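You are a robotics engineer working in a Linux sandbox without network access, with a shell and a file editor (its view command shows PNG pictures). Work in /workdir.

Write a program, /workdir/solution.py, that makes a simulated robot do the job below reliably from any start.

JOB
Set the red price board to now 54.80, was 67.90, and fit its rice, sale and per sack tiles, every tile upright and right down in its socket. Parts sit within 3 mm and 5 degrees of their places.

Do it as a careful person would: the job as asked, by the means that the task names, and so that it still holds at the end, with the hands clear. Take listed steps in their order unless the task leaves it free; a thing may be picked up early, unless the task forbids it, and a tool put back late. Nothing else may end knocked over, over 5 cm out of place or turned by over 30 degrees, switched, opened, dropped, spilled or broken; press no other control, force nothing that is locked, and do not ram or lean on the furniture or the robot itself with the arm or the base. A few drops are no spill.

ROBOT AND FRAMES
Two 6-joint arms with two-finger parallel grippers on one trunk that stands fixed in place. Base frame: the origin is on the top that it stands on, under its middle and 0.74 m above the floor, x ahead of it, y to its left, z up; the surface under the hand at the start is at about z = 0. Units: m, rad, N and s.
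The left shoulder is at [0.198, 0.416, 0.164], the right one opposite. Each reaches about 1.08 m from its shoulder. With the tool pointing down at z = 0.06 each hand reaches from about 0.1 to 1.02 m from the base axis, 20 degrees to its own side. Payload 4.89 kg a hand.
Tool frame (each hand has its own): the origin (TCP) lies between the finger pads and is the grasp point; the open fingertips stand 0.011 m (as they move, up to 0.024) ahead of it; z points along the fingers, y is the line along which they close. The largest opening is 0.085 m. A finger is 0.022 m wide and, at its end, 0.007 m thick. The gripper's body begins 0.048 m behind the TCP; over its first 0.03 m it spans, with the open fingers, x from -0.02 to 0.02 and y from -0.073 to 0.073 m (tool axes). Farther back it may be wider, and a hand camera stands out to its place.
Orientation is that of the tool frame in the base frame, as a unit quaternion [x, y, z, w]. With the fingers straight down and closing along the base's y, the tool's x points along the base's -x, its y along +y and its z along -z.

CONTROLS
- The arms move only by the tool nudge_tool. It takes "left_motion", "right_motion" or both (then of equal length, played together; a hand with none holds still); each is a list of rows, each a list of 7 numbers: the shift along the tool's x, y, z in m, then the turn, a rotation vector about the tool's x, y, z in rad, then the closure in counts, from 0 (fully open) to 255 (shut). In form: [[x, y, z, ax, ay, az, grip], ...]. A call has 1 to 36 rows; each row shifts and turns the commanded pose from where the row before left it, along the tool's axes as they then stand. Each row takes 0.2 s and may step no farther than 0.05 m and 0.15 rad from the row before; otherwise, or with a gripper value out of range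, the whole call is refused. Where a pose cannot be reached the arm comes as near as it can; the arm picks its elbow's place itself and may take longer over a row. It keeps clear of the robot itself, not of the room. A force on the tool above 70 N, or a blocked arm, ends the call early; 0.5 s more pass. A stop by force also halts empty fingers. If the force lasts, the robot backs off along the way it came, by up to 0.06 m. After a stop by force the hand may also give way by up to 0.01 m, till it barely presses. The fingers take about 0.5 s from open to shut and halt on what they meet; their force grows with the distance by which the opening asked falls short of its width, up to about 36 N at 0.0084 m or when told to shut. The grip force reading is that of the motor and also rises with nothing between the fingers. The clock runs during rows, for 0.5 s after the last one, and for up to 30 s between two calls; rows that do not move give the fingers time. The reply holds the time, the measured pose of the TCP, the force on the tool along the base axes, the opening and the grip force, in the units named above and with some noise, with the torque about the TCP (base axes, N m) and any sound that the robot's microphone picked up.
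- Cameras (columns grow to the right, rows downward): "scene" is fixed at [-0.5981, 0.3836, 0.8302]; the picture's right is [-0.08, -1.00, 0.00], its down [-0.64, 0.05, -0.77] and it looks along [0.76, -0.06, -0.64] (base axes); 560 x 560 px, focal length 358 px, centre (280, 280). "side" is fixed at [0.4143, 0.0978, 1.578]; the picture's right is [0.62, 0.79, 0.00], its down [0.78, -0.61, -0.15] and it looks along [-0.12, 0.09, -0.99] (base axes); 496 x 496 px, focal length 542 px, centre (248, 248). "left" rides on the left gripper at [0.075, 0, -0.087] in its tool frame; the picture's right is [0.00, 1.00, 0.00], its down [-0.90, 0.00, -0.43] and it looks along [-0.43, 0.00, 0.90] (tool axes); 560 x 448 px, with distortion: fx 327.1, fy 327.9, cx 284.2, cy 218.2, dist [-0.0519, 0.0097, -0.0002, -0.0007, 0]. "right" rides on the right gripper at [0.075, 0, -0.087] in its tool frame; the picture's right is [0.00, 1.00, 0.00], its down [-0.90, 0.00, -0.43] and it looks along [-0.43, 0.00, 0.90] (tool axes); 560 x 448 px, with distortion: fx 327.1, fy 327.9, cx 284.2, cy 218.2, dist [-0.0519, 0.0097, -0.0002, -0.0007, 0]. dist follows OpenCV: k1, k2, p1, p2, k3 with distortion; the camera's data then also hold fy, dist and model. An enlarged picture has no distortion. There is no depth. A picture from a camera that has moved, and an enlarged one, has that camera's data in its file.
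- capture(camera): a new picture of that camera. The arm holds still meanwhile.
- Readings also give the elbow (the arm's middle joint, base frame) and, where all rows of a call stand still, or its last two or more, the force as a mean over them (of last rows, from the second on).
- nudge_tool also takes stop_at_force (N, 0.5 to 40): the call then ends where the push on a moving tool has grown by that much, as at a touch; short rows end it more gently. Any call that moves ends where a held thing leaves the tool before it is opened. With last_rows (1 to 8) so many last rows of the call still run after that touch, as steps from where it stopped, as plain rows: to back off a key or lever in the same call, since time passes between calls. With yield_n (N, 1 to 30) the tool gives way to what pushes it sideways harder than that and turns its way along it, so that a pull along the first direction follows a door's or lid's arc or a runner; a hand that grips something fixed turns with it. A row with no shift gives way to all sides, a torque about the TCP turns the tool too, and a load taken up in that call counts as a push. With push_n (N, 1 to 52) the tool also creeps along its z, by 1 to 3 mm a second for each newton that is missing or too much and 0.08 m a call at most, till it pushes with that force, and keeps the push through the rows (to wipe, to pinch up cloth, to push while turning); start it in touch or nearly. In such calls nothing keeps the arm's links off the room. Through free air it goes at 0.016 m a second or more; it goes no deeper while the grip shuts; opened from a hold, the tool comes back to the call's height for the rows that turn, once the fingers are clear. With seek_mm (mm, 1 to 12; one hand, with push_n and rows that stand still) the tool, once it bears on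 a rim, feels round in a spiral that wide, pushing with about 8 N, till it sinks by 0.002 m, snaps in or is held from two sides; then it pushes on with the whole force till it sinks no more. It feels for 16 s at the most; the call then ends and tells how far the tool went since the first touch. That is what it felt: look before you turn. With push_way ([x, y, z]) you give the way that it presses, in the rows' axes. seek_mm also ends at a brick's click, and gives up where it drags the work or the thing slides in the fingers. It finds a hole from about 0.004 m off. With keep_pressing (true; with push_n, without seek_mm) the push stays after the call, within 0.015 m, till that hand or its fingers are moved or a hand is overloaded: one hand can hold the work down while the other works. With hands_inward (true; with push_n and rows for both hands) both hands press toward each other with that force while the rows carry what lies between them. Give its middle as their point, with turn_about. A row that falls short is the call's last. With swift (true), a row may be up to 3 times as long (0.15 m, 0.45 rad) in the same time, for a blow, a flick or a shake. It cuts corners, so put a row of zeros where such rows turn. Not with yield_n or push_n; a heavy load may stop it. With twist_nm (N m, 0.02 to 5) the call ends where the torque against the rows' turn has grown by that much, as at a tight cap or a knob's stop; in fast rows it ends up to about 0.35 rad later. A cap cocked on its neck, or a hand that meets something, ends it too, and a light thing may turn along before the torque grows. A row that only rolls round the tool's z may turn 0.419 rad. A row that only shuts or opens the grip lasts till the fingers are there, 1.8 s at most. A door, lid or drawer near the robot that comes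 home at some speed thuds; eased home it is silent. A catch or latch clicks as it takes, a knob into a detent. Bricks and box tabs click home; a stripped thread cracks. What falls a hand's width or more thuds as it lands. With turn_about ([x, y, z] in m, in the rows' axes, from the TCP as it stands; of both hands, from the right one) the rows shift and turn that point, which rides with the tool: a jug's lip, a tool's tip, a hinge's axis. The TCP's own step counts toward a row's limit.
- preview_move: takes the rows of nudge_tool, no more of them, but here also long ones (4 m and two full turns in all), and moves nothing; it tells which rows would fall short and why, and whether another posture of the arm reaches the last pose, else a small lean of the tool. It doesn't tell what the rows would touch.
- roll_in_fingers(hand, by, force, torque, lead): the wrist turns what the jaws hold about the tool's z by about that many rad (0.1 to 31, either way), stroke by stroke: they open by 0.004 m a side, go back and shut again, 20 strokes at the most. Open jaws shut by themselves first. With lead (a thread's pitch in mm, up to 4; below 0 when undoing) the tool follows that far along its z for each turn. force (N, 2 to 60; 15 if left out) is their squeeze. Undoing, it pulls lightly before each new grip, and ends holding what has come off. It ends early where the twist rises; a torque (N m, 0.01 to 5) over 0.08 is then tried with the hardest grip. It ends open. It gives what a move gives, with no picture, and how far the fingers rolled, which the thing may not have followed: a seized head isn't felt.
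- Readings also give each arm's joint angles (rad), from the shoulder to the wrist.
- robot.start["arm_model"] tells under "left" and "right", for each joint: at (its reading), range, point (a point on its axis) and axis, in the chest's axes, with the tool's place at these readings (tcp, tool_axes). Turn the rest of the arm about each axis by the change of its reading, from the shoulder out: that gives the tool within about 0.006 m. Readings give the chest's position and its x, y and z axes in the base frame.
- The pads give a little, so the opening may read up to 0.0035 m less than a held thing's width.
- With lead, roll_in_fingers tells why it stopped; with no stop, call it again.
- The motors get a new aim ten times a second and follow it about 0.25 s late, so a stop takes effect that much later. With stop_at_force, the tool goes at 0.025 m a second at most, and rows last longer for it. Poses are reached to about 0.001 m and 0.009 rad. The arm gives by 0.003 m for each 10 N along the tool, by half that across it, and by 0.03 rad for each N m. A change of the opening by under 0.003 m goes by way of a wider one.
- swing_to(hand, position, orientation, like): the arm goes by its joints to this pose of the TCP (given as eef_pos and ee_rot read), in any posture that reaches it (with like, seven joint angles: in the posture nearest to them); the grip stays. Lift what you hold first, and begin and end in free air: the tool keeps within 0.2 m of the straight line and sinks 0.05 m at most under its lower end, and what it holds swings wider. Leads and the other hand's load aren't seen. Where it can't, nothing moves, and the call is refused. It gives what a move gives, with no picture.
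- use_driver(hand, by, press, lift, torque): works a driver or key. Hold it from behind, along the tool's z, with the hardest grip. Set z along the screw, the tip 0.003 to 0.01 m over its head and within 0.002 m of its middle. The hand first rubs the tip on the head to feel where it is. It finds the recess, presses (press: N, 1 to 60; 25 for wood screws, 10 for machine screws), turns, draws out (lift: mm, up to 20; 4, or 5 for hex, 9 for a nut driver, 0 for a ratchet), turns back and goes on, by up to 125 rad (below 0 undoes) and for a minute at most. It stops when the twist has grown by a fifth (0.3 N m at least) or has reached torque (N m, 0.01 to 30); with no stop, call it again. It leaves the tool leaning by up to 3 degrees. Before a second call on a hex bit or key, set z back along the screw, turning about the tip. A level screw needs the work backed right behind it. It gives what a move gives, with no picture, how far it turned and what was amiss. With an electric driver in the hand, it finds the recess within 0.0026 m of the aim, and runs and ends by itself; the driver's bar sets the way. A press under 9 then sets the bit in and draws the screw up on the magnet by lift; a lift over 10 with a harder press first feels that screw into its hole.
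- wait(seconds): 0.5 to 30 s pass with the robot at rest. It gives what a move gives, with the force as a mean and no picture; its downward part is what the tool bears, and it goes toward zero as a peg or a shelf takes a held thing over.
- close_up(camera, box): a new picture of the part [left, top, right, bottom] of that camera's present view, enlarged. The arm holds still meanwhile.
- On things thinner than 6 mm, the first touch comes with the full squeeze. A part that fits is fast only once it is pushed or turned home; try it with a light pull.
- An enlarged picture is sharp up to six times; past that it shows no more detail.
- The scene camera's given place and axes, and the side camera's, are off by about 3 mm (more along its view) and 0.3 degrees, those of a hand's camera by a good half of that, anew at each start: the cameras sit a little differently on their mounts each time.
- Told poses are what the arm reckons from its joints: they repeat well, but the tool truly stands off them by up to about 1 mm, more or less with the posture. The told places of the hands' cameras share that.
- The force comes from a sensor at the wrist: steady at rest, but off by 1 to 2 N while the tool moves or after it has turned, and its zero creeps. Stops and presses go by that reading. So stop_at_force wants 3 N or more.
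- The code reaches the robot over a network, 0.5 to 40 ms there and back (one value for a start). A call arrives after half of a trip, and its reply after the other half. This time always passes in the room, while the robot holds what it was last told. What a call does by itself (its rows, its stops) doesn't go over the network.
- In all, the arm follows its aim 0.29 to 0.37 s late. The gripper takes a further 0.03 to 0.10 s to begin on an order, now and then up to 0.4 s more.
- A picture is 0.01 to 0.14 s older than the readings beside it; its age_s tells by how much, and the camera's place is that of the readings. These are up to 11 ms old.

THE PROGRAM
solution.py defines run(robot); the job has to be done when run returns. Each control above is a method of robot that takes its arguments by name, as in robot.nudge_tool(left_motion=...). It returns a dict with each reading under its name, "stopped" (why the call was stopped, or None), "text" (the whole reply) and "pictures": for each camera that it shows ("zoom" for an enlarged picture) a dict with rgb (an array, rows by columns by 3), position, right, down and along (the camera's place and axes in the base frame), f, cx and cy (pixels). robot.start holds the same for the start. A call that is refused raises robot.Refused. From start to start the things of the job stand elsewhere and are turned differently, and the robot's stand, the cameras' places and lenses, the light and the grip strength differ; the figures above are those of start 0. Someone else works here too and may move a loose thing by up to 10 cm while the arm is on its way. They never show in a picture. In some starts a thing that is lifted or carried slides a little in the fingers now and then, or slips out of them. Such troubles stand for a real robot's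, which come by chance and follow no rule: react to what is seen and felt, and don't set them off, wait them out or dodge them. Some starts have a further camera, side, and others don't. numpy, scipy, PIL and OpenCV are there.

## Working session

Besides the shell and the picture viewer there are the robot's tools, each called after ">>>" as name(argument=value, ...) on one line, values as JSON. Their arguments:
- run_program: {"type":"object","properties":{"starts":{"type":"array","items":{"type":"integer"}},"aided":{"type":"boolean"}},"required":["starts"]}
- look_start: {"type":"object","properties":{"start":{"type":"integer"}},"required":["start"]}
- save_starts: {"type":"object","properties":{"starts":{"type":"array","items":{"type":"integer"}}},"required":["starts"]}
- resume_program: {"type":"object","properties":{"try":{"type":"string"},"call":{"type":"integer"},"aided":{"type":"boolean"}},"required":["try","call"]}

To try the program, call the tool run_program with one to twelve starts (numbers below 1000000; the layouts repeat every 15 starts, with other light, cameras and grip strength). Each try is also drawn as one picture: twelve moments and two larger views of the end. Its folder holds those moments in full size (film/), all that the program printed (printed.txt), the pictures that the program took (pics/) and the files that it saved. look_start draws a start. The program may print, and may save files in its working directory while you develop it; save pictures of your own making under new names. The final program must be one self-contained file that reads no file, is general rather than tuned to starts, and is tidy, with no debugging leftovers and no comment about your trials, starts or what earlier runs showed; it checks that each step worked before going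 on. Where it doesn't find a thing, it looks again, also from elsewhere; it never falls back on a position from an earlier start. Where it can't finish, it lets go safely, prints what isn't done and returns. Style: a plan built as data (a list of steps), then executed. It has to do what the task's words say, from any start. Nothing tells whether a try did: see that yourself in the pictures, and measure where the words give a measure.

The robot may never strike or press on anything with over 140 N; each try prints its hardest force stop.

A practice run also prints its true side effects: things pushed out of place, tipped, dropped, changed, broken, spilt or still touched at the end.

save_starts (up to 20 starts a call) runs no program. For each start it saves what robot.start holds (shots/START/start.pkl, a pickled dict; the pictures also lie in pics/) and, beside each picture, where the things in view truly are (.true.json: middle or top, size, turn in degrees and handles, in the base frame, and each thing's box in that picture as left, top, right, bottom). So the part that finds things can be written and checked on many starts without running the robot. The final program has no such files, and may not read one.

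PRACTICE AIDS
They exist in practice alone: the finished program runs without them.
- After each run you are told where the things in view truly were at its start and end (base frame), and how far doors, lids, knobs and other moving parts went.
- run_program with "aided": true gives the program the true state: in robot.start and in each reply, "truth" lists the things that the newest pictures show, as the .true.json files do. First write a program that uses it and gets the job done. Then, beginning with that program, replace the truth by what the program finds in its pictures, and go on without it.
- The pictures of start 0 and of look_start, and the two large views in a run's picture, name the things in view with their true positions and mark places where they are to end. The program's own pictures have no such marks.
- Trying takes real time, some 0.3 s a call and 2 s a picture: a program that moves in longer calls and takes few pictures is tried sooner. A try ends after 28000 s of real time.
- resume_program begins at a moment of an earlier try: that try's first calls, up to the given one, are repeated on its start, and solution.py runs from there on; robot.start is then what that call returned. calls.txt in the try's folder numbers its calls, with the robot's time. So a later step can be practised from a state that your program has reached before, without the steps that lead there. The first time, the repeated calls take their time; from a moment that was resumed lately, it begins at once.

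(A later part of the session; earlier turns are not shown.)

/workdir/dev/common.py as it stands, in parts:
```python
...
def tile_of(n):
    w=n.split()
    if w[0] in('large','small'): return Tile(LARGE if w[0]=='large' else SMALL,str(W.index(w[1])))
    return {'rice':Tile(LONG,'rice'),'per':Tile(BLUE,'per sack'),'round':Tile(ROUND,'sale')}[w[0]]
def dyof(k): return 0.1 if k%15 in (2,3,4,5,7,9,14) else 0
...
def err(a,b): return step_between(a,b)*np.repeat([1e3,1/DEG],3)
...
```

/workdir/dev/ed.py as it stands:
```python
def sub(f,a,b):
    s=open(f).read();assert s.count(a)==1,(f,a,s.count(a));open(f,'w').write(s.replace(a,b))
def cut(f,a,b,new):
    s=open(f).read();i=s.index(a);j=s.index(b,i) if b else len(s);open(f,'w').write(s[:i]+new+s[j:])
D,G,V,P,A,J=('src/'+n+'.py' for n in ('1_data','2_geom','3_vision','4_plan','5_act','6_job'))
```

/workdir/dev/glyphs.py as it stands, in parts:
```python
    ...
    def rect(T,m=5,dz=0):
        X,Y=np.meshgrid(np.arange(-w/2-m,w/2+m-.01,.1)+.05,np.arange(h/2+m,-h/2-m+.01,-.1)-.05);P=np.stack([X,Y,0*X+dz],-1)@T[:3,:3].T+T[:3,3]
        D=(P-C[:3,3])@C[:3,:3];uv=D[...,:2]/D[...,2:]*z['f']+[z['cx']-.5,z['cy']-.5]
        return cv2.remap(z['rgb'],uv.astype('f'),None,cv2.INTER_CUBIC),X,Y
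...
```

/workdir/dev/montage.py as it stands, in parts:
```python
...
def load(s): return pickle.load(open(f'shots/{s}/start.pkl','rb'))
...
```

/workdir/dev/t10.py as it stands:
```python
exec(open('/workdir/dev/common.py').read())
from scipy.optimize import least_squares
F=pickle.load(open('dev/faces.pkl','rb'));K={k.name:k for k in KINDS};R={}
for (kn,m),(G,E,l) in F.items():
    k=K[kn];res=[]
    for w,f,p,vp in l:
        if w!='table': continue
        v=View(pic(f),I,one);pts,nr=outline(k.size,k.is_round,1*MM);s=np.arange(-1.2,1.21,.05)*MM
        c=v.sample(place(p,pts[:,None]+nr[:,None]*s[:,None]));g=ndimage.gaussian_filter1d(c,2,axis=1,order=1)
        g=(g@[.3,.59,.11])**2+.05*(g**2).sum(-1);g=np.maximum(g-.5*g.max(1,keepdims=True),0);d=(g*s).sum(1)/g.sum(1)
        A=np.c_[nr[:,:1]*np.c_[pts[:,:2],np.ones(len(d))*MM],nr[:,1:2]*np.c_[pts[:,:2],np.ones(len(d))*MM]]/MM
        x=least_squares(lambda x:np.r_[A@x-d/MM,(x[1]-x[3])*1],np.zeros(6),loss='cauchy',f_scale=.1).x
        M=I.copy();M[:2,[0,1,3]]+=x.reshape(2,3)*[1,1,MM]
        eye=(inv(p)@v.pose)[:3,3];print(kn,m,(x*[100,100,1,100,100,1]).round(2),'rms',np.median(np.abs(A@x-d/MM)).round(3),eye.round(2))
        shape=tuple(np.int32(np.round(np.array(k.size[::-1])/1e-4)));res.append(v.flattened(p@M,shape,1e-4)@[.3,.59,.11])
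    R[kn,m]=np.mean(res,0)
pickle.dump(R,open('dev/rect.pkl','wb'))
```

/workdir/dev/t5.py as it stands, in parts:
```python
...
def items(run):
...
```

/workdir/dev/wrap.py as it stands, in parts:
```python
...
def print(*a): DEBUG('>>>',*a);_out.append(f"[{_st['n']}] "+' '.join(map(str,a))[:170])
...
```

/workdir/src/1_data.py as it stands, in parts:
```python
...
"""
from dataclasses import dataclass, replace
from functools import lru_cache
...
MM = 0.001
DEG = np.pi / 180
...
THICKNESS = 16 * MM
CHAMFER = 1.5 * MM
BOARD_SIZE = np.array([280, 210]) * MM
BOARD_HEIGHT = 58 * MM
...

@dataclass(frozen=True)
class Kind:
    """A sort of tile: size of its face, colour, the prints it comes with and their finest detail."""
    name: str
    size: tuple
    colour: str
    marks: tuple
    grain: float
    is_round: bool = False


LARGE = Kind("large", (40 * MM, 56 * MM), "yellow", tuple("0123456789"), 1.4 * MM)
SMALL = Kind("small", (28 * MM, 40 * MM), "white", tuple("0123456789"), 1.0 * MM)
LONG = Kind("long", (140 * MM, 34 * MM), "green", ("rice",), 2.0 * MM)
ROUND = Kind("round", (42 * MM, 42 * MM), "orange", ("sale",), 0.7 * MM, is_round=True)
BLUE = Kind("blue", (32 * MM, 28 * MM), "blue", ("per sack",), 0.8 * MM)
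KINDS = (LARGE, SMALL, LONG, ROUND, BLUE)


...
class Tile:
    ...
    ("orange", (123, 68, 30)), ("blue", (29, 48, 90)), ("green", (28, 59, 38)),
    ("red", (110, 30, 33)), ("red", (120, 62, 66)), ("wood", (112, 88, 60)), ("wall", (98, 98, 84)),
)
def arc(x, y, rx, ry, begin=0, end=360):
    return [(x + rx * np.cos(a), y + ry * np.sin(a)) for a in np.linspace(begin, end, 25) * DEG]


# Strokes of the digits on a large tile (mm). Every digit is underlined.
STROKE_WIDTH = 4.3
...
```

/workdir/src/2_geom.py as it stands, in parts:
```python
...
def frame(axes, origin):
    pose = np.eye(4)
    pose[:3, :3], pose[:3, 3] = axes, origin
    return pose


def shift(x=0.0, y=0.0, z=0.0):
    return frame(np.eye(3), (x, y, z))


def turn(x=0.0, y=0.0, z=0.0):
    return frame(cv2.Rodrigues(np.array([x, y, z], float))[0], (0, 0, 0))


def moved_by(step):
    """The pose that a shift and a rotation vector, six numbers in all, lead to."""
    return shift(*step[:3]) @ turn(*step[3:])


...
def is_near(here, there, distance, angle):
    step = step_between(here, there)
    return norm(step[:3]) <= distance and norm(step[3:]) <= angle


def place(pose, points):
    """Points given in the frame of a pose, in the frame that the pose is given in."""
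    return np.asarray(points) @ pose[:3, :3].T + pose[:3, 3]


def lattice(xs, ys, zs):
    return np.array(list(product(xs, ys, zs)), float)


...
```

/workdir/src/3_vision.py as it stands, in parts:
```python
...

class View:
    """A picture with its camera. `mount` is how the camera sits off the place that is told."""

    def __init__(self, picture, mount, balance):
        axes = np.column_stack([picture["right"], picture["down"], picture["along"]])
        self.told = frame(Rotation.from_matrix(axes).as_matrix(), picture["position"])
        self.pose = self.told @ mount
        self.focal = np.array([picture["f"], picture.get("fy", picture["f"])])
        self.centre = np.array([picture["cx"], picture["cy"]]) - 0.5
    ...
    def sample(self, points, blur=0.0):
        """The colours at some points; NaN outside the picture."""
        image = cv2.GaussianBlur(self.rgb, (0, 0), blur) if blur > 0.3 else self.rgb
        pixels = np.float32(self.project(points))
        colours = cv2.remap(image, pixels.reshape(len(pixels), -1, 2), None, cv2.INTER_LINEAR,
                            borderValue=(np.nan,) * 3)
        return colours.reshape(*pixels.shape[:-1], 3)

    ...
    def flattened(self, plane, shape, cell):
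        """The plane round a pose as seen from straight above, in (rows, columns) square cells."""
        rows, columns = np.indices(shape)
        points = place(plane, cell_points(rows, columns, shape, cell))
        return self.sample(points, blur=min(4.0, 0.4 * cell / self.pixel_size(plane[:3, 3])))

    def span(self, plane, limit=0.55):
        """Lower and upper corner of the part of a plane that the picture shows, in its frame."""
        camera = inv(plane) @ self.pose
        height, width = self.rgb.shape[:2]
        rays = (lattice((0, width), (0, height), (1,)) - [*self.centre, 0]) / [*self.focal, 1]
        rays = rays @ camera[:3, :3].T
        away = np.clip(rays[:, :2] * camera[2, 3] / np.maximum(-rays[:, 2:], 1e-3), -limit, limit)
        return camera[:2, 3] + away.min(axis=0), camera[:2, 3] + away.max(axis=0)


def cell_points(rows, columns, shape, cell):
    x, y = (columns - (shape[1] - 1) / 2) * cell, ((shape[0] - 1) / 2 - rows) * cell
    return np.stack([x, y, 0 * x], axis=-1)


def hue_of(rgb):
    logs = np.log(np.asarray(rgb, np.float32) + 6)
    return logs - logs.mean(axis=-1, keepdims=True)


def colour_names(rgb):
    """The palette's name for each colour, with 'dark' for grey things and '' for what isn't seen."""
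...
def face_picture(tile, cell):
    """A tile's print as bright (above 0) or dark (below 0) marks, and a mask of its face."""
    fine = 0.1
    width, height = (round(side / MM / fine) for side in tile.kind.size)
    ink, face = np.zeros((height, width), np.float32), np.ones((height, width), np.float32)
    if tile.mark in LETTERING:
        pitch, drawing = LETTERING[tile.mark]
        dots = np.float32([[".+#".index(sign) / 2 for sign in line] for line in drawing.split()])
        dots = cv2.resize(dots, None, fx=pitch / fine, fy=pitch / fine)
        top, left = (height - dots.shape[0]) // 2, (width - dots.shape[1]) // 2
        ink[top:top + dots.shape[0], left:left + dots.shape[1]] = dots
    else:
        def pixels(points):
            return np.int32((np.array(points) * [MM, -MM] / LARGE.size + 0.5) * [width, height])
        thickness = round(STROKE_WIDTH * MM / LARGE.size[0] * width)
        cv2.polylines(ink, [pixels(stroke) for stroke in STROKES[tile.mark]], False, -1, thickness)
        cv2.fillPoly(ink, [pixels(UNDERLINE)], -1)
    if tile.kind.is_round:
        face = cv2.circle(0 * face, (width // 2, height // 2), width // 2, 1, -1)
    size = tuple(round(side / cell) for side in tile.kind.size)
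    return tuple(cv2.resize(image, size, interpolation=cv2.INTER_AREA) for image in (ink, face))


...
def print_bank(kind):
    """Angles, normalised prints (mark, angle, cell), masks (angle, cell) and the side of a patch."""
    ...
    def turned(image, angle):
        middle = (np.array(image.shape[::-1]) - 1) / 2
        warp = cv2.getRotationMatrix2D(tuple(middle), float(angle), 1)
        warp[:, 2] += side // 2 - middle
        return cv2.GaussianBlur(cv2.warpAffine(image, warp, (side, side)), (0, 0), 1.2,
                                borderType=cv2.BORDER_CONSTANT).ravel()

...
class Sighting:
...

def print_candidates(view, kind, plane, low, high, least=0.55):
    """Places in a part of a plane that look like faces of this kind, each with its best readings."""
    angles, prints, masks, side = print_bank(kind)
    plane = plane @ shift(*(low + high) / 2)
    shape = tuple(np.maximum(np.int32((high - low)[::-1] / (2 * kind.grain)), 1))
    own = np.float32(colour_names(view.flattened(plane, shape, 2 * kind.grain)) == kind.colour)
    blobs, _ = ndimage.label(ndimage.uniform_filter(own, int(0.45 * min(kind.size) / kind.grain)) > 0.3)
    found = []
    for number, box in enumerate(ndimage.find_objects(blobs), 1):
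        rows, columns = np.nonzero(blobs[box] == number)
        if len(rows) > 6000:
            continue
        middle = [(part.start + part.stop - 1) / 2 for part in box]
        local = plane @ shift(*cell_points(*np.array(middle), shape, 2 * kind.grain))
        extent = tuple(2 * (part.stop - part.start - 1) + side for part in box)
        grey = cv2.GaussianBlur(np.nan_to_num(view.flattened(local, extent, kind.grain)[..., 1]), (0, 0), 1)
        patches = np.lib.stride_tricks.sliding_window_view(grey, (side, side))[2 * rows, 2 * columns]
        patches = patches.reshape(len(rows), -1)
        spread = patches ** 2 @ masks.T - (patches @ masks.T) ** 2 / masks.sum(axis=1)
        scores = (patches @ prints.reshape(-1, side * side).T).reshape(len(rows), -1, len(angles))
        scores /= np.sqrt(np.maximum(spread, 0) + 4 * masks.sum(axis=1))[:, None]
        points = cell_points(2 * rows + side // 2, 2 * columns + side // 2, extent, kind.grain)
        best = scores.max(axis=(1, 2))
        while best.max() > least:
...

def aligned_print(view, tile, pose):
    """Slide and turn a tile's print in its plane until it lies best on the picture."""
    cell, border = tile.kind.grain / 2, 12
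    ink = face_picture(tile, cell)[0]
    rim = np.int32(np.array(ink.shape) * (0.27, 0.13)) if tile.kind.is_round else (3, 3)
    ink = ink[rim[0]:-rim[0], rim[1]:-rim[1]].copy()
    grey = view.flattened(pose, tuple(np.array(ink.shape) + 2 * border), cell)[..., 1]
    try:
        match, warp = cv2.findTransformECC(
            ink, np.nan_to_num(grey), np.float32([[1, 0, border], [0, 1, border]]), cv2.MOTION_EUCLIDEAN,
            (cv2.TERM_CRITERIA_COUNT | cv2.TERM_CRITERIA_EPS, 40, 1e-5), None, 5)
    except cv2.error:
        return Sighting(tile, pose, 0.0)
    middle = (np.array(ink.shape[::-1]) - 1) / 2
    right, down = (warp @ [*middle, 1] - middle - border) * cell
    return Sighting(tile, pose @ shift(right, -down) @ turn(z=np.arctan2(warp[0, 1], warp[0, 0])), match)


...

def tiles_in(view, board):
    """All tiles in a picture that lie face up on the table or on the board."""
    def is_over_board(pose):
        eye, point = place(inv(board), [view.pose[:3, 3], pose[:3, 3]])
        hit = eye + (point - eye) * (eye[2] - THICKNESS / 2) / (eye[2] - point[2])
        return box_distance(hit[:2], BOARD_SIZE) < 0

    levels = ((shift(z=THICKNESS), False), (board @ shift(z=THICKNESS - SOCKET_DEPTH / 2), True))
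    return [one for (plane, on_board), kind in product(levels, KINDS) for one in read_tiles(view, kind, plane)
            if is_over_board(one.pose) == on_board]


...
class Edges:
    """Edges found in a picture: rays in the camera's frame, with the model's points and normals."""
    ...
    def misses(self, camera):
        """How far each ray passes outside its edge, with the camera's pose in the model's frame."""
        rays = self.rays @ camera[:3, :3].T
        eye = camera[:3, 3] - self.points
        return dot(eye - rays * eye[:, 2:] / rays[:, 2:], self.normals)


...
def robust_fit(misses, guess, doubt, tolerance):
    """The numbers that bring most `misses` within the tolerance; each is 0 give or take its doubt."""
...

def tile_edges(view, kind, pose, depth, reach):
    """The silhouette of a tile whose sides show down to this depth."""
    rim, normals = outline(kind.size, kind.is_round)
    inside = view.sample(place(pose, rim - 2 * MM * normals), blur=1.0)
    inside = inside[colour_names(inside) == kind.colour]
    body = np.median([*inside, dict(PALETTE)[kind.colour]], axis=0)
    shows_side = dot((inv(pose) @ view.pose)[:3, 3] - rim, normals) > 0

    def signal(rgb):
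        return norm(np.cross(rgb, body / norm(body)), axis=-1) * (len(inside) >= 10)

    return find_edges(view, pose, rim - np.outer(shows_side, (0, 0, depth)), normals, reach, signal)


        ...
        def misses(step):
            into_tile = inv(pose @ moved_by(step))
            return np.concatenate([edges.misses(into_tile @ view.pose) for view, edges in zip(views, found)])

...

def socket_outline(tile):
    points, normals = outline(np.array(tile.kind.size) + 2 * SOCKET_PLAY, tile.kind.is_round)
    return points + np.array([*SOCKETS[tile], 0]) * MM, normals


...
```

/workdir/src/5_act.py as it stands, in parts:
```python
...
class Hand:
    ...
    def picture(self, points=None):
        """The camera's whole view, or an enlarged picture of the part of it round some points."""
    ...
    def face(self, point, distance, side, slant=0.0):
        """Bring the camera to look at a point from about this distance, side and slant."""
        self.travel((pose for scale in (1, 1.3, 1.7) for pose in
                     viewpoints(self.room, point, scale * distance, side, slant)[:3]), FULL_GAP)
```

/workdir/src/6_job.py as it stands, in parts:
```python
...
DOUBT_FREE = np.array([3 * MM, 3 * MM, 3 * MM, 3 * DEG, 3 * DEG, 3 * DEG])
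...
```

```bash
cd /workdir && sed -i "s/        eye=(inv(p)@v.pose)\[:3,3\];print.*/        eye=(inv(p)@v.pose)[:3,3]\n        if eye[2]<.22: continue/" dev/t10.py && python3 dev/t10.py && python3 dev/t11.py | head -2 && cat > dev/t12.py <<'E'
exec(open('/workdir/dev/common.py').read());exec(open('/workdir/dev/ed.py').read())
R=pickle.load(open('dev/rect.pkl','rb'));ramp='.:-+*#';txt=''
for (kn,m),pitch,(w,h) in ((('long','rice'),14,(86,18)),(('round','sale'),8,(36,20)),(('blue','per sack'),8,(22,26))):
    g=np.float32(R[kn,m]);H,W=g.shape;g=g[(H-h*pitch)//2:(H+h*pitch)//2,(W-w*pitch)//2:(W+w*pitch)//2]
    t=(np.percentile(g,10)+np.percentile(g,97))/2;lo,hi=np.median(g[g<t]),np.percentile(g[g>t],75)
    ink=np.clip(((g-lo)/(hi-lo)-.5)*2+.5,0,1);d=cv2.resize(np.float32(ink),(w,h),interpolation=cv2.INTER_AREA)
    txt+=f'    "{m}": ({pitch/10}, """\n'+''.join('        '+''.join(ramp[int(round(v*5))] for v in r)+'\n' for r in d)+'    """),\n'
cut(D,'# Strokes of the digits',None,'''# Strokes of the digits on a large tile (mm, from the digit's middle). The height of that middle and
# the corners of the line under it are in shares of the face.
STROKE_WIDTH = 4.5
DIGIT_RISE = 0.06
UNDERLINE = ((-0.35, -0.38), (0.35, -0.38), (0.35, -0.43), (-0.35, -0.43))
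STROKES = {
    "0": [arc(0, 5.2, 11.2, 11.5, 0, 180) + arc(0, -5.2, 11.2, 11.5, 180, 360) + [(11.2, 5.2)]],
    "1": [[(-7, 9.6), (1.6, 16.8), (1.6, -16.8)]],
    "2": [arc(0, 7.2, 10.5, 9.6, 167, -35) + [(-11.2, -16.8), (11.2, -16.8)]],
    "3": [arc(-0.6, 9, 9.8, 7.8, 158, -90) + arc(-0.6, -7.7, 11.3, 9, 90, -155)],
    "4": [[(4.9, -16.8), (4.9, 16.8), (-11.2, -7.35), (11.2, -7.35)]],
    "5": [[(9, 16.8), (-7.9, 16.8), (-8.8, 1.9)] + arc(-0.6, -5.8, 11.5, 10.9, 135, -150)],
    "6": [arc(3.6, -1, 15.1, 17.8, 85, 180), arc(0, -6.1, 11.2, 10.6)],
    "7": [[(-11.2, 16.8), (11.2, 16.8), (-3.9, -16.8)]],
    "8": [arc(0, 9, 9.1, 7.8), arc(0, -7.85, 11.1, 8.9)],
    "9": [arc(-3.6, 1, 15.1, 17.8, 265, 360), arc(0, 6.1, 11.2, 10.6)],
}

# Lettering of the other tiles, centred on the face: size of a dot (mm) and the dots.
DOT_SHADES = ".:-+*#"
LETTERING = {
'''+txt+'}\n')
print(txt)
E
python3 dev/t12.py
```

```text
large 5 [  4.57  -0.01 -22.68  28.09   2.93] [9.0, 20.28, -7.89, -8.77, 5.28, -0.64, -2.36, 11.46, 10.89, 135.19, -149.94] 0.066
large 4 [  4.66  -0.02 -22.7   28.12   2.93] [4.99, -13.44, 20.2, -11.27, -3.87, 11.18] 0.062
    "rice": (1.4, """
        ......................................................................................
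        .....-#-.............#*...............................................................
        .....-#+.........:+..#*..+:...........................................................
        .....+#-.........*#:.#*.-#+..........-###*:*#::*##-:####....:#*.+##*:...-#+...........
        .....+#-.........-#*.#*.*#:..........+####-*#:*####:####...-###:####*...-#*:--.--:--..
        :----*#+----:.....*#:#*-#+...........+#++#+*#-##:##-##::...+*##-#*-##...-#*+#+:####*..
        +###########+.....:-.#*.-:...........+#++#+*#-##:##-##......-##+#*:##...-#**#--#*+#*..
        -++++*#*++++:..:-----##-----:........+####-*#-##::-:##**....-##+#*:##...-####.-#*-#*..
        .....+#*.......+############-........+####:*#-##:..:####....-##+#*:##...-###*.-#*-#*..
        .....*##-......-+++*####++++:........+#++#-*#-##:*#-##::....-##+#*:##...-####.-#*-#*..
        ....-###*.........:#####*............+#++#-*#-##:##-##......-##+#*:##...-#*##:-#*+#*..
        ....*#:*#:........*#+#**#*...........+#++#+*#-##+##-##+-....-##-##+##...-#*+#+:####*..
        ...-#*.-#+.......*#*.#*.*#+..........+#++#+*#-+###*:####:...-##:####+...-#*-##.-++#*..
        ..:*#:..##:.....+#*..#*.:*#+.........-+--+-++:.+*+::++++:...:++.:+*+....:+-.++:+-*#*..
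        .:##+...+##:...-##:..#*..:##-.................................................-####:..
        :##+.....+##-..:*:...#*...:#-...................................................::....
        *#+.......-##:.......#*...............................................................
        :-.........:+........::...............................................................
    """),
    "sale": (0.8, """
        ....................................
        ..-*##*:...+*****:..***:....******+.
        .+######:..*#####-.:###-....######*.
        .#######+..*#####-.:###-....######*.
        -###-*##*..######+.:###-....###*+++.
        -###.+###..###*##+.:###-....###-....
        :###+::::.:###+##*.:###-....###-....
        .####+....:###-##*.:###-...:###+....
        .-####+...-##*-##*.:###-...:######*.
        ..-####+..+##*:###.:###-...:######*.
        ...-####-.+##+:###.:###-...:######*.
        .::.-###*.*##+:###::###-...:###+:::.
        -###.*###.*##+:###::###-...:###-....
        -###.-###.*#######-:###-...:###-....
        -###.-###.########-:###-...:###-....
        :###*###*:###**###+:###+---:####***.
        .#######+:###:.*##+:######*:#######.
        .:#####*.-###..+##*:######*:#######.
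        ..:-++-..:---..:++-:++++++-.+++++++.
        ....................................
    """),
    "per sack": (0.8, """
        ...:+++:.+++--+++:....
        ...-####:###++###*....
        ...-#+*#-#*-:+#+##....
        ...-#++#-#*..+#-*#....
        ...-#**#-###++###*....
        ...-###*:###-+#*#*....
        ...-#+:.:#*..+#-##....
        ...-#+..:#*..+#-##....
        ...-#+..:##*++#-##....
        ...-#+..:###*+#-**....
        ......................
        ......................
        ......................
        ......................
        ......................
        .-++:.-++-..++-.-+:++.
        :###*.+##*.+###++#-#*.
        -#+*#:*##*.*#-#*+#+#+.
        -#*::.*#*#.*#:#*+###:.
        .*#*..#**#.*#.::+###..
        ..*#*.#*+#:*#.::+###:.
        :+-*#-#*+#:*#:#*+#*#-.
        -#-*#-####-*#:#*+#+#+.
        :####-#++#-*###*+#-##.
        .+##--#-:#-:*#*:+#:*#:
        ......................
    """),
```

```bash
cd /workdir && cp -r src dev/src_before_print && python3 - <<'E'
exec(open('dev/ed.py').read())
sub(D,'from dataclasses import dataclass, replace','from dataclasses import dataclass')
sub(D,'CHAMFER = 1.5 * MM\n','')
cut(D,'@dataclass(frozen=True)\nclass Kind','KINDS =','''@dataclass(frozen=True)
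class Kind:
    """A sort of tile: size of its face, colours it may show, its prints and their finest detail."""
    name: str
    size: tuple
    colours: tuple
    marks: tuple
    grain: float
    is_round: bool = False


DIGITS = tuple("0123456789")
LARGE = Kind("large", (40 * MM, 56 * MM), ("yellow", "tan", "orange"), DIGITS, 1.4 * MM)
SMALL = Kind("small", (28 * MM, 40 * MM), ("white",), DIGITS, 1.0 * MM)
LONG = Kind("long", (140 * MM, 34 * MM), ("green",), ("rice",), 2.0 * MM)
ROUND = Kind("round", (42 * MM, 42 * MM), ("orange", "tan"), ("sale",), 0.7 * MM, is_round=True)
BLUE = Kind("blue", (32 * MM, 28 * MM), ("blue",), ("per sack",), 0.8 * MM)
''')
sub(D,'("wood",','("tan",')
cut(V,'    if tile.mark in LETTERING:\n        pitch','    if tile.kind.is_round:\n        face =','''    if tile.mark in LETTERING:
        pitch, drawing = LETTERING[tile.mark]
        dots = np.float32([[DOT_SHADES.index(sign) for sign in line] for line in drawing.split()])
        dots = cv2.resize(dots / dots.max(), None, fx=pitch / fine, fy=pitch / fine)
        top, left = (height - dots.shape[0]) // 2, (width - dots.shape[1]) // 2
        ink[top:top + dots.shape[0], left:left + dots.shape[1]] = dots
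    else:
        def pixels(points):
            return np.int32(np.round(16 * (points * [1, -1] + [(width - 1) / 2, (height - 1) / 2])))
        scale = width * MM / LARGE.size[0]
        strokes = [pixels(np.array(line) * scale + [0, DIGIT_RISE * height]) for line in STROKES[tile.mark]]
        cv2.polylines(ink, strokes, False, -1, round(STROKE_WIDTH * scale), shift=4)
        cv2.fillPoly(ink, [pixels(np.array(UNDERLINE) * [width, height])], -1, shift=4)
''')
cut(V,'def print_candidates','    found = []\n    for number','''def print_candidates(view, kind, plane, reach, least=0.55):
    """Places in a plane that look like faces of this kind, each with its best readings."""
    angles, prints, masks, side = print_bank(kind)
    low, high = (np.full(2, -reach), np.full(2, reach)) if reach else view.span(plane)
    plane = plane @ shift(*(low + high) / 2)
    shape = tuple(np.maximum(np.int32((high - low)[::-1] / (2 * kind.grain)), 1))
    likely = np.isin(colour_names(view.flattened(plane, shape, 2 * kind.grain)), kind.colours) | bool(reach)
    share = ndimage.uniform_filter(np.float32(likely), int(0.45 * min(kind.size) / kind.grain))
    blobs, _ = ndimage.label(share > 0.25)
''')
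cut(V,'def aligned_print','def tiles_in','''def inner_print(tile, cell):
    """A tile's print without the rim of its face."""
    ink = face_picture(tile, cell)[0]
    rim = np.int32(np.array((11.5, 5.5) if tile.kind.is_round else (2, 2)) * MM / cell)
    return ink[rim[0]:-rim[0], rim[1]:-rim[1]].copy()


def best_warp(pattern, picture, motion):
    """How well a pattern can be laid on the middle of a picture, and the 3 x 3 warp that does it."""
    warp = np.eye(3, dtype=np.float32)
    warp[:2, 2] = np.subtract(picture.shape, pattern.shape)[::-1] / 2
    rows = 3 if motion == cv2.MOTION_HOMOGRAPHY else 2
    criteria = (cv2.TERM_CRITERIA_COUNT | cv2.TERM_CRITERIA_EPS, 40, 1e-5)
    try:
        match, warp[:rows] = cv2.findTransformECC(pattern, picture, warp[:rows].copy(), motion, criteria)
    except cv2.error:
        match = 0.0
    return match, warp


def aligned_print(view, tile, pose):
    """Slide and turn a tile's print in its plane until it lies best on the picture."""
    cell = tile.kind.grain / 2
    ink = inner_print(tile, cell)
    grey = np.nan_to_num(view.flattened(pose, np.add(ink.shape, 24), cell)[..., 1])
    match, warp = best_warp(ink, grey, cv2.MOTION_EUCLIDEAN)
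    column, row, _ = warp @ [(ink.shape[1] - 1) / 2, (ink.shape[0] - 1) / 2, 1]
    change = shift(*cell_points(row, column, grey.shape, cell)) @ turn(z=np.arctan2(warp[0, 1], warp[0, 0]))
    return Sighting(tile, pose @ change, match)


def read_tiles(view, kind, plane, reach=None, least=0.75):
    """The tiles of a kind whose faces lie in a plane, all over the picture or round its origin."""
    best = [max((aligned_print(view, one.tile, one.pose) for one in readings), key=lambda one: one.match)
            for readings in print_candidates(view, kind, plane, reach)]
    return sorted((one for one in best if one.match >= least), key=lambda one: -one.match)


''')
cut(V,'def tile_edges','def socket_outline','''def unshaded_print(view, tile, pose, shape, cell):
    """The share of ink in each cell of a tile's face, whatever shadows lie on it."""
    grey = cv2.GaussianBlur(np.nan_to_num(view.flattened(pose, shape, cell)[..., 1]), (0, 0), 1) + 2
    brush = cv2.getStructuringElement(cv2.MORPH_ELLIPSE, (2 * int(4 * MM / cell) + 1,) * 2)
    ground = cv2.morphologyEx(grey, cv2.MORPH_OPEN if tile.mark in LETTERING else cv2.MORPH_CLOSE, brush)
    contrast = np.abs(grey / ground - 1)
    full = np.percentile(contrast[shape[0] // 4:-shape[0] // 4, shape[1] // 4:-shape[1] // 4], 90) + 0.01
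    return np.float32(np.clip(2 * contrast / full - 0.45, 0, 1))


def fit_tile(view, tile, guess, doubt):
    """A tile's pose in space from the size and the perspective of its print."""
    cell, change = tile.kind.grain / 4, np.zeros(6)
    ink = np.abs(inner_print(tile, cell))
    shape = np.add(ink.shape, 28)
    probes = lattice((0.15, 0.5, 0.85), (0.15, 0.5, 0.85), (1,)) * [ink.shape[1], ink.shape[0], 1]
    probes, normals = np.tile(probes, (2, 1)), np.repeat(np.eye(3)[:2], len(probes), axis=0)
    points = cell_points(probes[:, 1], probes[:, 0], ink.shape, cell)
    for blur in (3, 1.5):
        pose = guess @ moved_by(change)
        seen = unshaded_print(view, tile, pose, shape, cell)
        match, warp = best_warp(*(cv2.GaussianBlur(one, (0, 0), blur) for one in (ink, seen)),
                                cv2.MOTION_HOMOGRAPHY)
        if match < 0.5:
            break
        columns, rows, depths = warp @ probes.T
        hits = cell_points(rows / depths, columns / depths, shape, cell)
        edges = Edges(place(inv(view.pose) @ pose, hits), points, normals)
        change = robust_fit(lambda step: edges.misses(inv(guess @ moved_by(step)) @ view.pose),
                            change, doubt, 0.04 * MM)
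    return Sighting(tile, guess @ moved_by(change), match)


def measure_tile(view, tile, expected, doubt):
    """The pose of a tile that is about where it is expected, or None."""
    for one in read_tiles(view, tile.kind, expected, 26 * MM, 0.55):
        if is_near(expected, one.pose, 30 * MM, 30 * DEG):
            guess = one.pose if tile.kind.is_round else frame(expected[:3, :3], one.pose[:3, 3])
            fitted = fit_tile(view, tile, guess, doubt)
            DEBUG("fit", tile, expected, fitted.pose, one.match, fitted.match)
            if fitted.match > SURE_MATCH:
                return fitted.pose
    return None


''')
sub(V,'class View:','SURE_MATCH = 0.88\n\n\nclass View:')
E
cat >> dev/common.py <<'E'
def DEBUG(*a): pass
E
cat > dev/t13.py <<'E'
exec(open('/workdir/dev/t5.py').read().split("if __name__")[0])
def DEBUG(*a): print('%.2f %.2f'%a[-2:],end=' ')
for run in sys.argv[1:]:
    for w,tile,v,p,f in items(run):
        t=time.time();m=measure_tile(v,tile,p,DOUBT_FREE*2);print(w[:4],tile,None if m is None else err(p,m).round(1),round(time.time()-t,1))
E
python3 dev/t13.py 012_start8 011_start1
```

```text
0.99 1.00 exam large '5' tile [-1.   0.1 -0.6  1.3  0.1  0.5] 0.1
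0.87 1.00 inha large '5' tile [-0.6 -0.9  0.   0.3  0.2  0.5] 0.0
0.95 1.00 rele large '5' tile [-0.3 -0.4  0.1  0.1  0.2  0.4] 0.0
0.99 1.00 exam large '4' tile [ 0.8  1.5 -0.  -0.5 -1.   0.2] 0.0
0.83 1.00 inha large '4' tile [-0.6 -0.9  0.8 -0.7 -1.4  0.4] 0.1
0.96 1.00 exam large '4' tile [-1.9  1.4  0.  -0.4  3.3 -0.1] 0.0
0.86 1.00 inha large '4' tile [ 0.  -2.7 -0.2 -0.4  1.9  0.2] 0.0
0.96 1.00 rele large '4' tile [-0.3 -0.1 -0.3 -0.6  1.1 -0.1] 0.0
0.99 1.00 exam large '0' tile [ 1.2  0.4  0.3 -0.7  0.4  0.3] 0.0
0.99 1.00 exam large '0' tile [ 0.5 -0.   0.6 -0.4  0.5  0.5] 0.0
0.91 1.00 inha large '0' tile [-0.5 -1.1  1.2 -0.3  0.8  0.3] 0.0
0.98 1.00 rele large '0' tile [-0.8 -0.4  0.2 -0.5  0.6  0.2] 0.1
0.99 0.99 exam small '6' tile [-1.6  0.6 -1.4 -2.   0.  -1.1] 0.1
inha small '6' tile None 0.0
0.98 1.00 rele small '6' tile [ 0.2 -0.5 -1.2 -0.8 -1.1  0.2] 0.1
0.98 0.99 exam small '9' tile [ 0.5  0.5 -0.3  0.  -1.4 -1.7] 0.0
0.73 0.00 inha small '9' tile None 0.1
0.96 1.00 rele small '9' tile [-0.8 -0.9 -0.5 -0.1 -1.4 -0.7] 0.1
0.99 0.99 exam small '0' tile [-0.8  1.7 -0.7 -1.   0.1  0.6] 0.1
0.88 0.99 inha small '0' tile [-0.4 -2.7 -0.6  1.7  0.3  0.3] 0.0
0.98 1.00 rele small '0' tile [ 0.2 -0.1  0.1 -0.1  0.2  0.2] 0.0
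1.00 0.95 exam long 'rice' tile [ 1.1  1.1  0.5 -0.1 -0.1 -0.1] 0.1
0.76 0.97 inha long 'rice' tile [ 1.  -1.2 -3.6  0.1  0.5 -0. ] 0.0
0.94 0.96 rele long 'rice' tile [ 0.  -0.  -0.2  0.2  0.4  0.2] 0.0
0.99 0.99 exam round 'sale' tile [-1.   0.   1.   1.2  0.1  0.3] 0.1
0.98 0.99 inha round 'sale' tile [-0.9 -1.8 -0.1  2.4  0.9 -7.4] 0.1
0.98 0.99 exam round 'sale' tile [-1.9  0.5  1.   0.9 -0.2 -8.2] 0.1
0.98 0.99 inha round 'sale' tile [ 0.5 -1.3 -0.2  0.9  1.   0. ] 0.1
0.99 0.99 rele round 'sale' tile [ 0.5 -0.2  0.4  0.7  0.3  0.3] 0.1
1.00 0.99 exam blue 'per sack' tile [ 0.1 -2.1 -0.5  0.4 -0.2 -0.5] 0.1
0.83 0.98 inha blue 'per sack' tile [ 1.3 -1.3 -0.5 -0.8 -1.3  0. ] 0.1
0.99 0.99 rele blue 'per sack' tile [-0.1 -0.4 -0.9 -0.6 -1.3  0.2] 0.0
0.99 1.00 exam large '5' tile [-0.4  1.2  0.2  1.2 -0.4  0.4] 0.0
0.99 1.00 exam large '5' tile [ 1.  -0.3  0.6 -0.1  1.7  0.1] 0.0
0.84 1.00 inha large '5' tile [-0.2 -0.9  0.8 -0.2  0.4 -0.3] 0.0
0.84 1.00 inha large '5' tile [-0.3 -0.4  1.6 -0.4  1.1 -0.7] 0.0
0.84 1.00 inha large '5' tile [-0.1 -0.8  1.8 -0.4 -0.1 -0.7] 0.0
0.85 1.00 inha large '5' tile [-0.2  0.3  2.1 -2.5  1.1 -0.4] 0.0
0.87 1.00 inha large '5' tile [-0.4  0.2  2.2 -6.2  0.6  0.1] 0.0
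0.94 1.00 exam large '5' tile [ 0.1 -0.5  0.4  0.4  1.9 -0.6] 0.0
0.99 1.00 exam large '5' tile [-0.3  0.   1.1 -4.5  0.9  0.3] 0.0
0.99 1.00 exam small '6' tile [ 0.2 -0.7 -0.8 -1.2  0.5 -1.3] 0.1
0.85 1.00 inha small '6' tile [-0.2  0.2  0.5 -0.5  0.1 -0.4] 0.1
0.85 1.00 inha small '6' tile [ 0.3 -0.3 -0.8  0.8 -0.7 -0.6] 0.1
0.85 1.00 inha small '6' tile [-0.1  0.1 -0.1  0.5  0.1 -0.8] 0.1
0.85 1.00 inha small '6' tile [-0.4 -0.1  0.2  0.8 -0.4 -0.6] 0.1
0.85 1.00 inha small '6' tile [-0.1 -0.3 -0.4  0.6 -0.5 -0.8] 0.1
0.96 1.00 exam small '6' tile [ 0.4 -0.6 -0.7 -1.  -1.6 -0.4] 0.1
```

```bash
cd /workdir && python3 - <<'E'
exec(open('dev/ed.py').read())
cut(V,'def print_candidates','    found = []\n    for number','''def print_candidates(view, kind, plane, least=0.6):
    """Places in a plane that look like faces of this kind, each with its best readings."""
    angles, prints, masks, side = print_bank(kind)
    low, high = view.span(plane)
    plane = plane @ shift(*(low + high) / 2)
    shape = tuple(np.maximum(np.int32((high - low)[::-1] / (2 * kind.grain)), 1))
    own = np.float32(np.isin(colour_names(view.flattened(plane, shape, 2 * kind.grain)), kind.colours))
    blobs, _ = ndimage.label(ndimage.uniform_filter(own, int(0.45 * min(kind.size) / kind.grain)) > 0.3)
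''')
cut(V,'def read_tiles','def tiles_in','''def read_tiles(view, kind, plane):
    """The tiles of a kind whose faces lie in a plane."""
    best = [max((aligned_print(view, one.tile, one.pose) for one in readings), key=lambda one: one.match)
            for readings in print_candidates(view, kind, plane)]
    return [one for one in best if one.match > FAINT_MATCH]


''')
sub(V,'SURE_MATCH = 0.88','FAINT_MATCH, SURE_MATCH = 0.75, 0.88')
cut(V,'def unshaded_print','def socket_outline','''def print_contrast(view, tile, pose, shape, cell):
    """How much each cell round a tile's face stands out as ink, whatever shadows lie on it."""
    grey = cv2.GaussianBlur(np.nan_to_num(view.flattened(pose, shape, cell)[..., 1]), (0, 0), 1) + 2
    brush = cv2.getStructuringElement(cv2.MORPH_ELLIPSE, (2 * int(4 * MM / cell) + 1,) * 2)
    ground = cv2.morphologyEx(grey, cv2.MORPH_OPEN if tile.mark in LETTERING else cv2.MORPH_CLOSE, brush)
    return np.float32(np.abs(grey / ground - 1))


def located_print(view, tile, pose, reach=20 * MM):
    """The place near a pose where a tile's print lies best without being turned."""
    cell = tile.kind.grain / 2
    ink = np.abs(inner_print(tile, cell))
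    seen = np.minimum(print_contrast(view, tile, pose, np.add(ink.shape, 2 * int(reach / cell)), cell), 0.5)
    scores = cv2.matchTemplate(blurred(seen, 1.5), blurred(ink, 1.5), cv2.TM_CCOEFF_NORMED)
    best = cell_points(*np.unravel_index(scores.argmax(), scores.shape), scores.shape, cell)
    return Sighting(tile, pose @ shift(*best), scores.max())


def fit_tile(view, tile, guess, doubt):
    """A tile's pose in space from the size and the perspective of its print."""
    cell, change, border = tile.kind.grain / 4, np.zeros(6), 14
    ink = np.abs(inner_print(tile, cell))
    shape = np.add(ink.shape, 2 * border)
    probes = lattice((0.15, 0.5, 0.85), (0.15, 0.5, 0.85), (1,)) * [ink.shape[1], ink.shape[0], 1]
    probes, normals = np.tile(probes, (2, 1)), np.repeat(np.eye(3)[:2], len(probes), axis=0)
    points = cell_points(probes[:, 1], probes[:, 0], ink.shape, cell)
    for blur in (4, 2, 1.5):
        pose = guess @ moved_by(change)
        contrast = print_contrast(view, tile, pose, shape, cell)
        full = np.percentile(contrast[border:-border, border:-border], 92) + 0.01
        seen = np.float32(np.clip(2 * contrast / full - 0.45, 0, 1))
        match, warp = best_warp(blurred(ink, blur), blurred(seen, blur), cv2.MOTION_HOMOGRAPHY)
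        if match < 0.5:
            break
        columns, rows, depths = warp @ probes.T
        hits = cell_points(rows / depths, columns / depths, shape, cell)
        edges = Edges(place(inv(view.pose) @ pose, hits), points, normals)
        change = robust_fit(lambda step: edges.misses(inv(guess @ moved_by(step)) @ view.pose),
                            change, doubt, 0.04 * MM)
    return Sighting(tile, guess @ moved_by(change), match)


def measure_tile(view, tile, expected, doubt):
    """The pose of a tile that is about where it is expected, or None."""
    for yaw in (0, 15, -15, 30, -30):
        guess = located_print(view, tile, expected @ turn(z=yaw * DEG))
        fitted = fit_tile(view, tile, guess.pose, doubt)
        DEBUG("  fit", expected, fitted.pose, guess.match, fitted.match)
        if fitted.match > SURE_MATCH:
            return fitted.pose
    return None


''')
sub(V,'def hue_of','''def blurred(image, blur):
    return cv2.GaussianBlur(image, (0, 0), blur) if blur > 0.3 else image


def hue_of''')
sub(V,'        image = cv2.GaussianBlur(self.rgb, (0, 0), blur) if blur > 0.3 else self.rgb\n','')
sub(V,'''cv2.remap(image, pixels.reshape(len(pixels), -1, 2), None, cv2.INTER_LINEAR,
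''','''cv2.remap(blurred(self.rgb, blur), pixels.reshape(len(pixels), -1, 2), None, cv2.INTER_LINEAR,
''')
sub(V,'''    def span(self''','''    def brightness(self, plane, shape, cell):
        return np.nan_to_num(self.flattened(plane, shape, cell)[..., 1])

    def span(self''')
sub(V,'cv2.GaussianBlur(np.nan_to_num(view.flattened(local, extent, kind.grain)[..., 1]), (0, 0), 1)','blurred(view.brightness(local, extent, kind.grain), 1)')
sub(V,'cv2.GaussianBlur(np.nan_to_num(view.flattened(pose, shape, cell)[..., 1]), (0, 0), 1)','blurred(view.brightness(pose, shape, cell), 1)')
sub(V,'np.nan_to_num(view.flattened(pose, np.add(ink.shape, 24), cell)[..., 1])','view.brightness(pose, np.add(ink.shape, 24), cell)')
E
python3 dev/t13.py 012_start8 | cut -c1-90
cat > dev/t14.py <<'E'
exec(open('/workdir/dev/t5.py').read().split("if __name__")[0])
rng=np.random.default_rng(0)
for w,tile,v,p,f in items('012_start8'):
    m=measure_tile(v,tile,p,DOUBT_FREE*3);ok=0
    for i in range(8):
        q=measure_tile(v,tile,m@moved_by(rng.uniform(-1,1,6)*[.008,.008,.006,.2,.2,.3]),DOUBT_FREE*3);ok+=0 if q is None else 1 if is_near(m,q,.001,.05) else 100
    wrong=max((fit_tile(v,t,located_print(v,t,m@turn(z=a)).pose,DOUBT_FREE*3).match,t.mark,a) for t in [Tile(tile.kind,x) for x in tile.kind.marks] for a in (0,3.14) if t!=tile or a)
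    print(w[:3],tile.mark,ok,round(wrong[0],2),*wrong[1:],end=' | ')
E
python3 dev/t14.py
```

```text
0.99 1.00 exam large '5' tile [-1.1  0.1 -0.5  1.2  0.2  0.5] 0.0
0.99 1.00 inha large '5' tile [-0.6 -0.9  0.1  0.3  0.2  0.5] 0.0
0.98 1.00 rele large '5' tile [-0.3 -0.4  0.1  0.   0.2  0.4] 0.1
0.99 1.00 exam large '4' tile [ 0.8  1.5  0.  -0.5 -0.9  0.2] 0.0
0.98 1.00 inha large '4' tile [-0.6 -0.9  0.9 -0.7 -1.2  0.4] 0.0
0.98 1.00 exam large '4' tile [-2.   1.3  0.2 -0.1  3.7  0.1] 0.0
0.99 1.00 inha large '4' tile [ 0.  -2.8 -0.  -0.6  1.6  0.2] 0.0
0.99 1.00 rele large '4' tile [-0.3 -0.2 -0.1 -0.8  0.8 -0.1] 0.0
0.99 1.00 exam large '0' tile [ 1.2  0.4  0.3 -0.7  0.3  0.3] 0.0
0.99 1.00 exam large '0' tile [ 0.5 -0.   0.6 -0.5  0.5  0.5] 0.0
0.99 1.00 inha large '0' tile [-0.5 -1.1  1.2 -0.3  0.8  0.3] 0.0
0.99 1.00 rele large '0' tile [-0.8 -0.4  0.2 -0.5  0.5  0.2] 0.1
0.99 0.99 exam small '6' tile [-1.6  0.6 -1.4 -2.   0.1 -1.2] 0.0
0.98 0.99 inha small '6' tile [-0.4  0.  -3.2 -1.2 -0.2  0.5] 0.0
0.99 1.00 rele small '6' tile [ 0.2 -0.5 -1.1 -1.  -1.1  0.1] 0.0
0.99 0.99 exam small '9' tile [ 0.6  0.5 -0.3 -0.  -1.4 -1.7] 0.0
0.98 1.00 inha small '9' tile [-1.3 -0.9 -1.8 -0.7 -1.8  0. ] 0.0
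0.99 1.00 rele small '9' tile [-0.8 -0.9 -0.5 -0.2 -1.4 -0.7] 0.0
0.99 0.99 exam small '0' tile [-0.8  1.7 -0.7 -1.   0.1  0.6] 0.0
0.99 0.99 inha small '0' tile [-0.4 -2.7 -0.6  1.6  0.1  0.3] 0.0
0.99 1.00 rele small '0' tile [ 0.2 -0.1  0.1 -0.3  0.1  0.2] 0.0
0.80 0.94 exam long 'rice' tile [ 1.1  1.1  0.5 -0.2 -0.1 -0.1] 0.0
0.76 0.96 inha long 'rice' tile [ 1.  -1.2 -3.7  0.1  0.5 -0. ] 0.0
0.80 0.97 rele long 'rice' tile [0.1 0.  0.1 0.1 0.2 0.2] 0.0
0.97 0.99 exam round 'sale' tile [-1.   0.   0.9  1.2  0.1  0.3] 0.1
0.81 0.99 inha round 'sale' tile [-0.9 -1.8 -0.1  2.4  0.9 -7.4] 0.1
0.77 0.99 exam round 'sale' tile [-1.9  0.5  1.   0.9 -0.2 -8.2] 0.1
0.97 0.99 inha round 'sale' tile [ 0.5 -1.3 -0.2  0.9  1.   0. ] 0.1
0.98 0.99 rele round 'sale' tile [ 0.5 -0.2  0.4  0.7  0.3  0.3] 0.1
0.98 0.99 exam blue 'per sack' tile [ 0.1 -2.1 -0.5  0.  -0.2 -0.5] 0.0
0.98 0.98 inha blue 'per sack' tile [ 1.3 -1.3 -0.4 -0.9 -1.6  0. ] 0.0
0.98 0.99 rele blue 'per sack' tile [-0.1 -0.4 -0.8 -0.6 -1.4  0.2] 0.0
exa 5 8 0.84 6 0 | inh 5 8 0.86 6 0 | rel 5 8 0.84 6 0 | exa 4 107 0.72 1 0 | inh 4 8 0.72 1 0 | exa 4 8 0.72 1 0 | inh 4 8 0.71 1 0 | rel 4 8 0.71 1 0 | exa 0 8 0.9 0 3.14 | exa 0 8 0.9 0 3.14 | inh 0 8 0.93 0 3.14 | rel 0 8 0.92 0 3.14 | exa 6 8 0.92 9 3.14 | inh 6 8 0.91 9 3.14 | rel 6 8 0.92 9 3.14 | exa 9 8 0.92 6 3.14 | inh 9 8 0.9 6 3.14 | rel 9 8 0.92 6 3.14 | exa 0 8 0.89 0 3.14 | inh 0 8 0.93 0 3.14 | rel 0 8 0.91 0 3.14 | exa rice 602 0.52 rice 3.14 | inh rice 7 0.52 rice 3.14 | rel rice 8 0.53 rice 3.14 | exa sale 8 0.63 sale 3.14 | inh sale 8 0.61 sale 3.14 | exa sale 8 0.63 sale 3.14 | inh sale 8 0.61 sale 3.14 | rel sale 8 0.62 sale 3.14 | exa per sack 800 0.74 per sack 3.14 | inh per sack 8 0.72 per sack 3.14 | rel per sack 8 0.73 per sack 3.14 | 
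```

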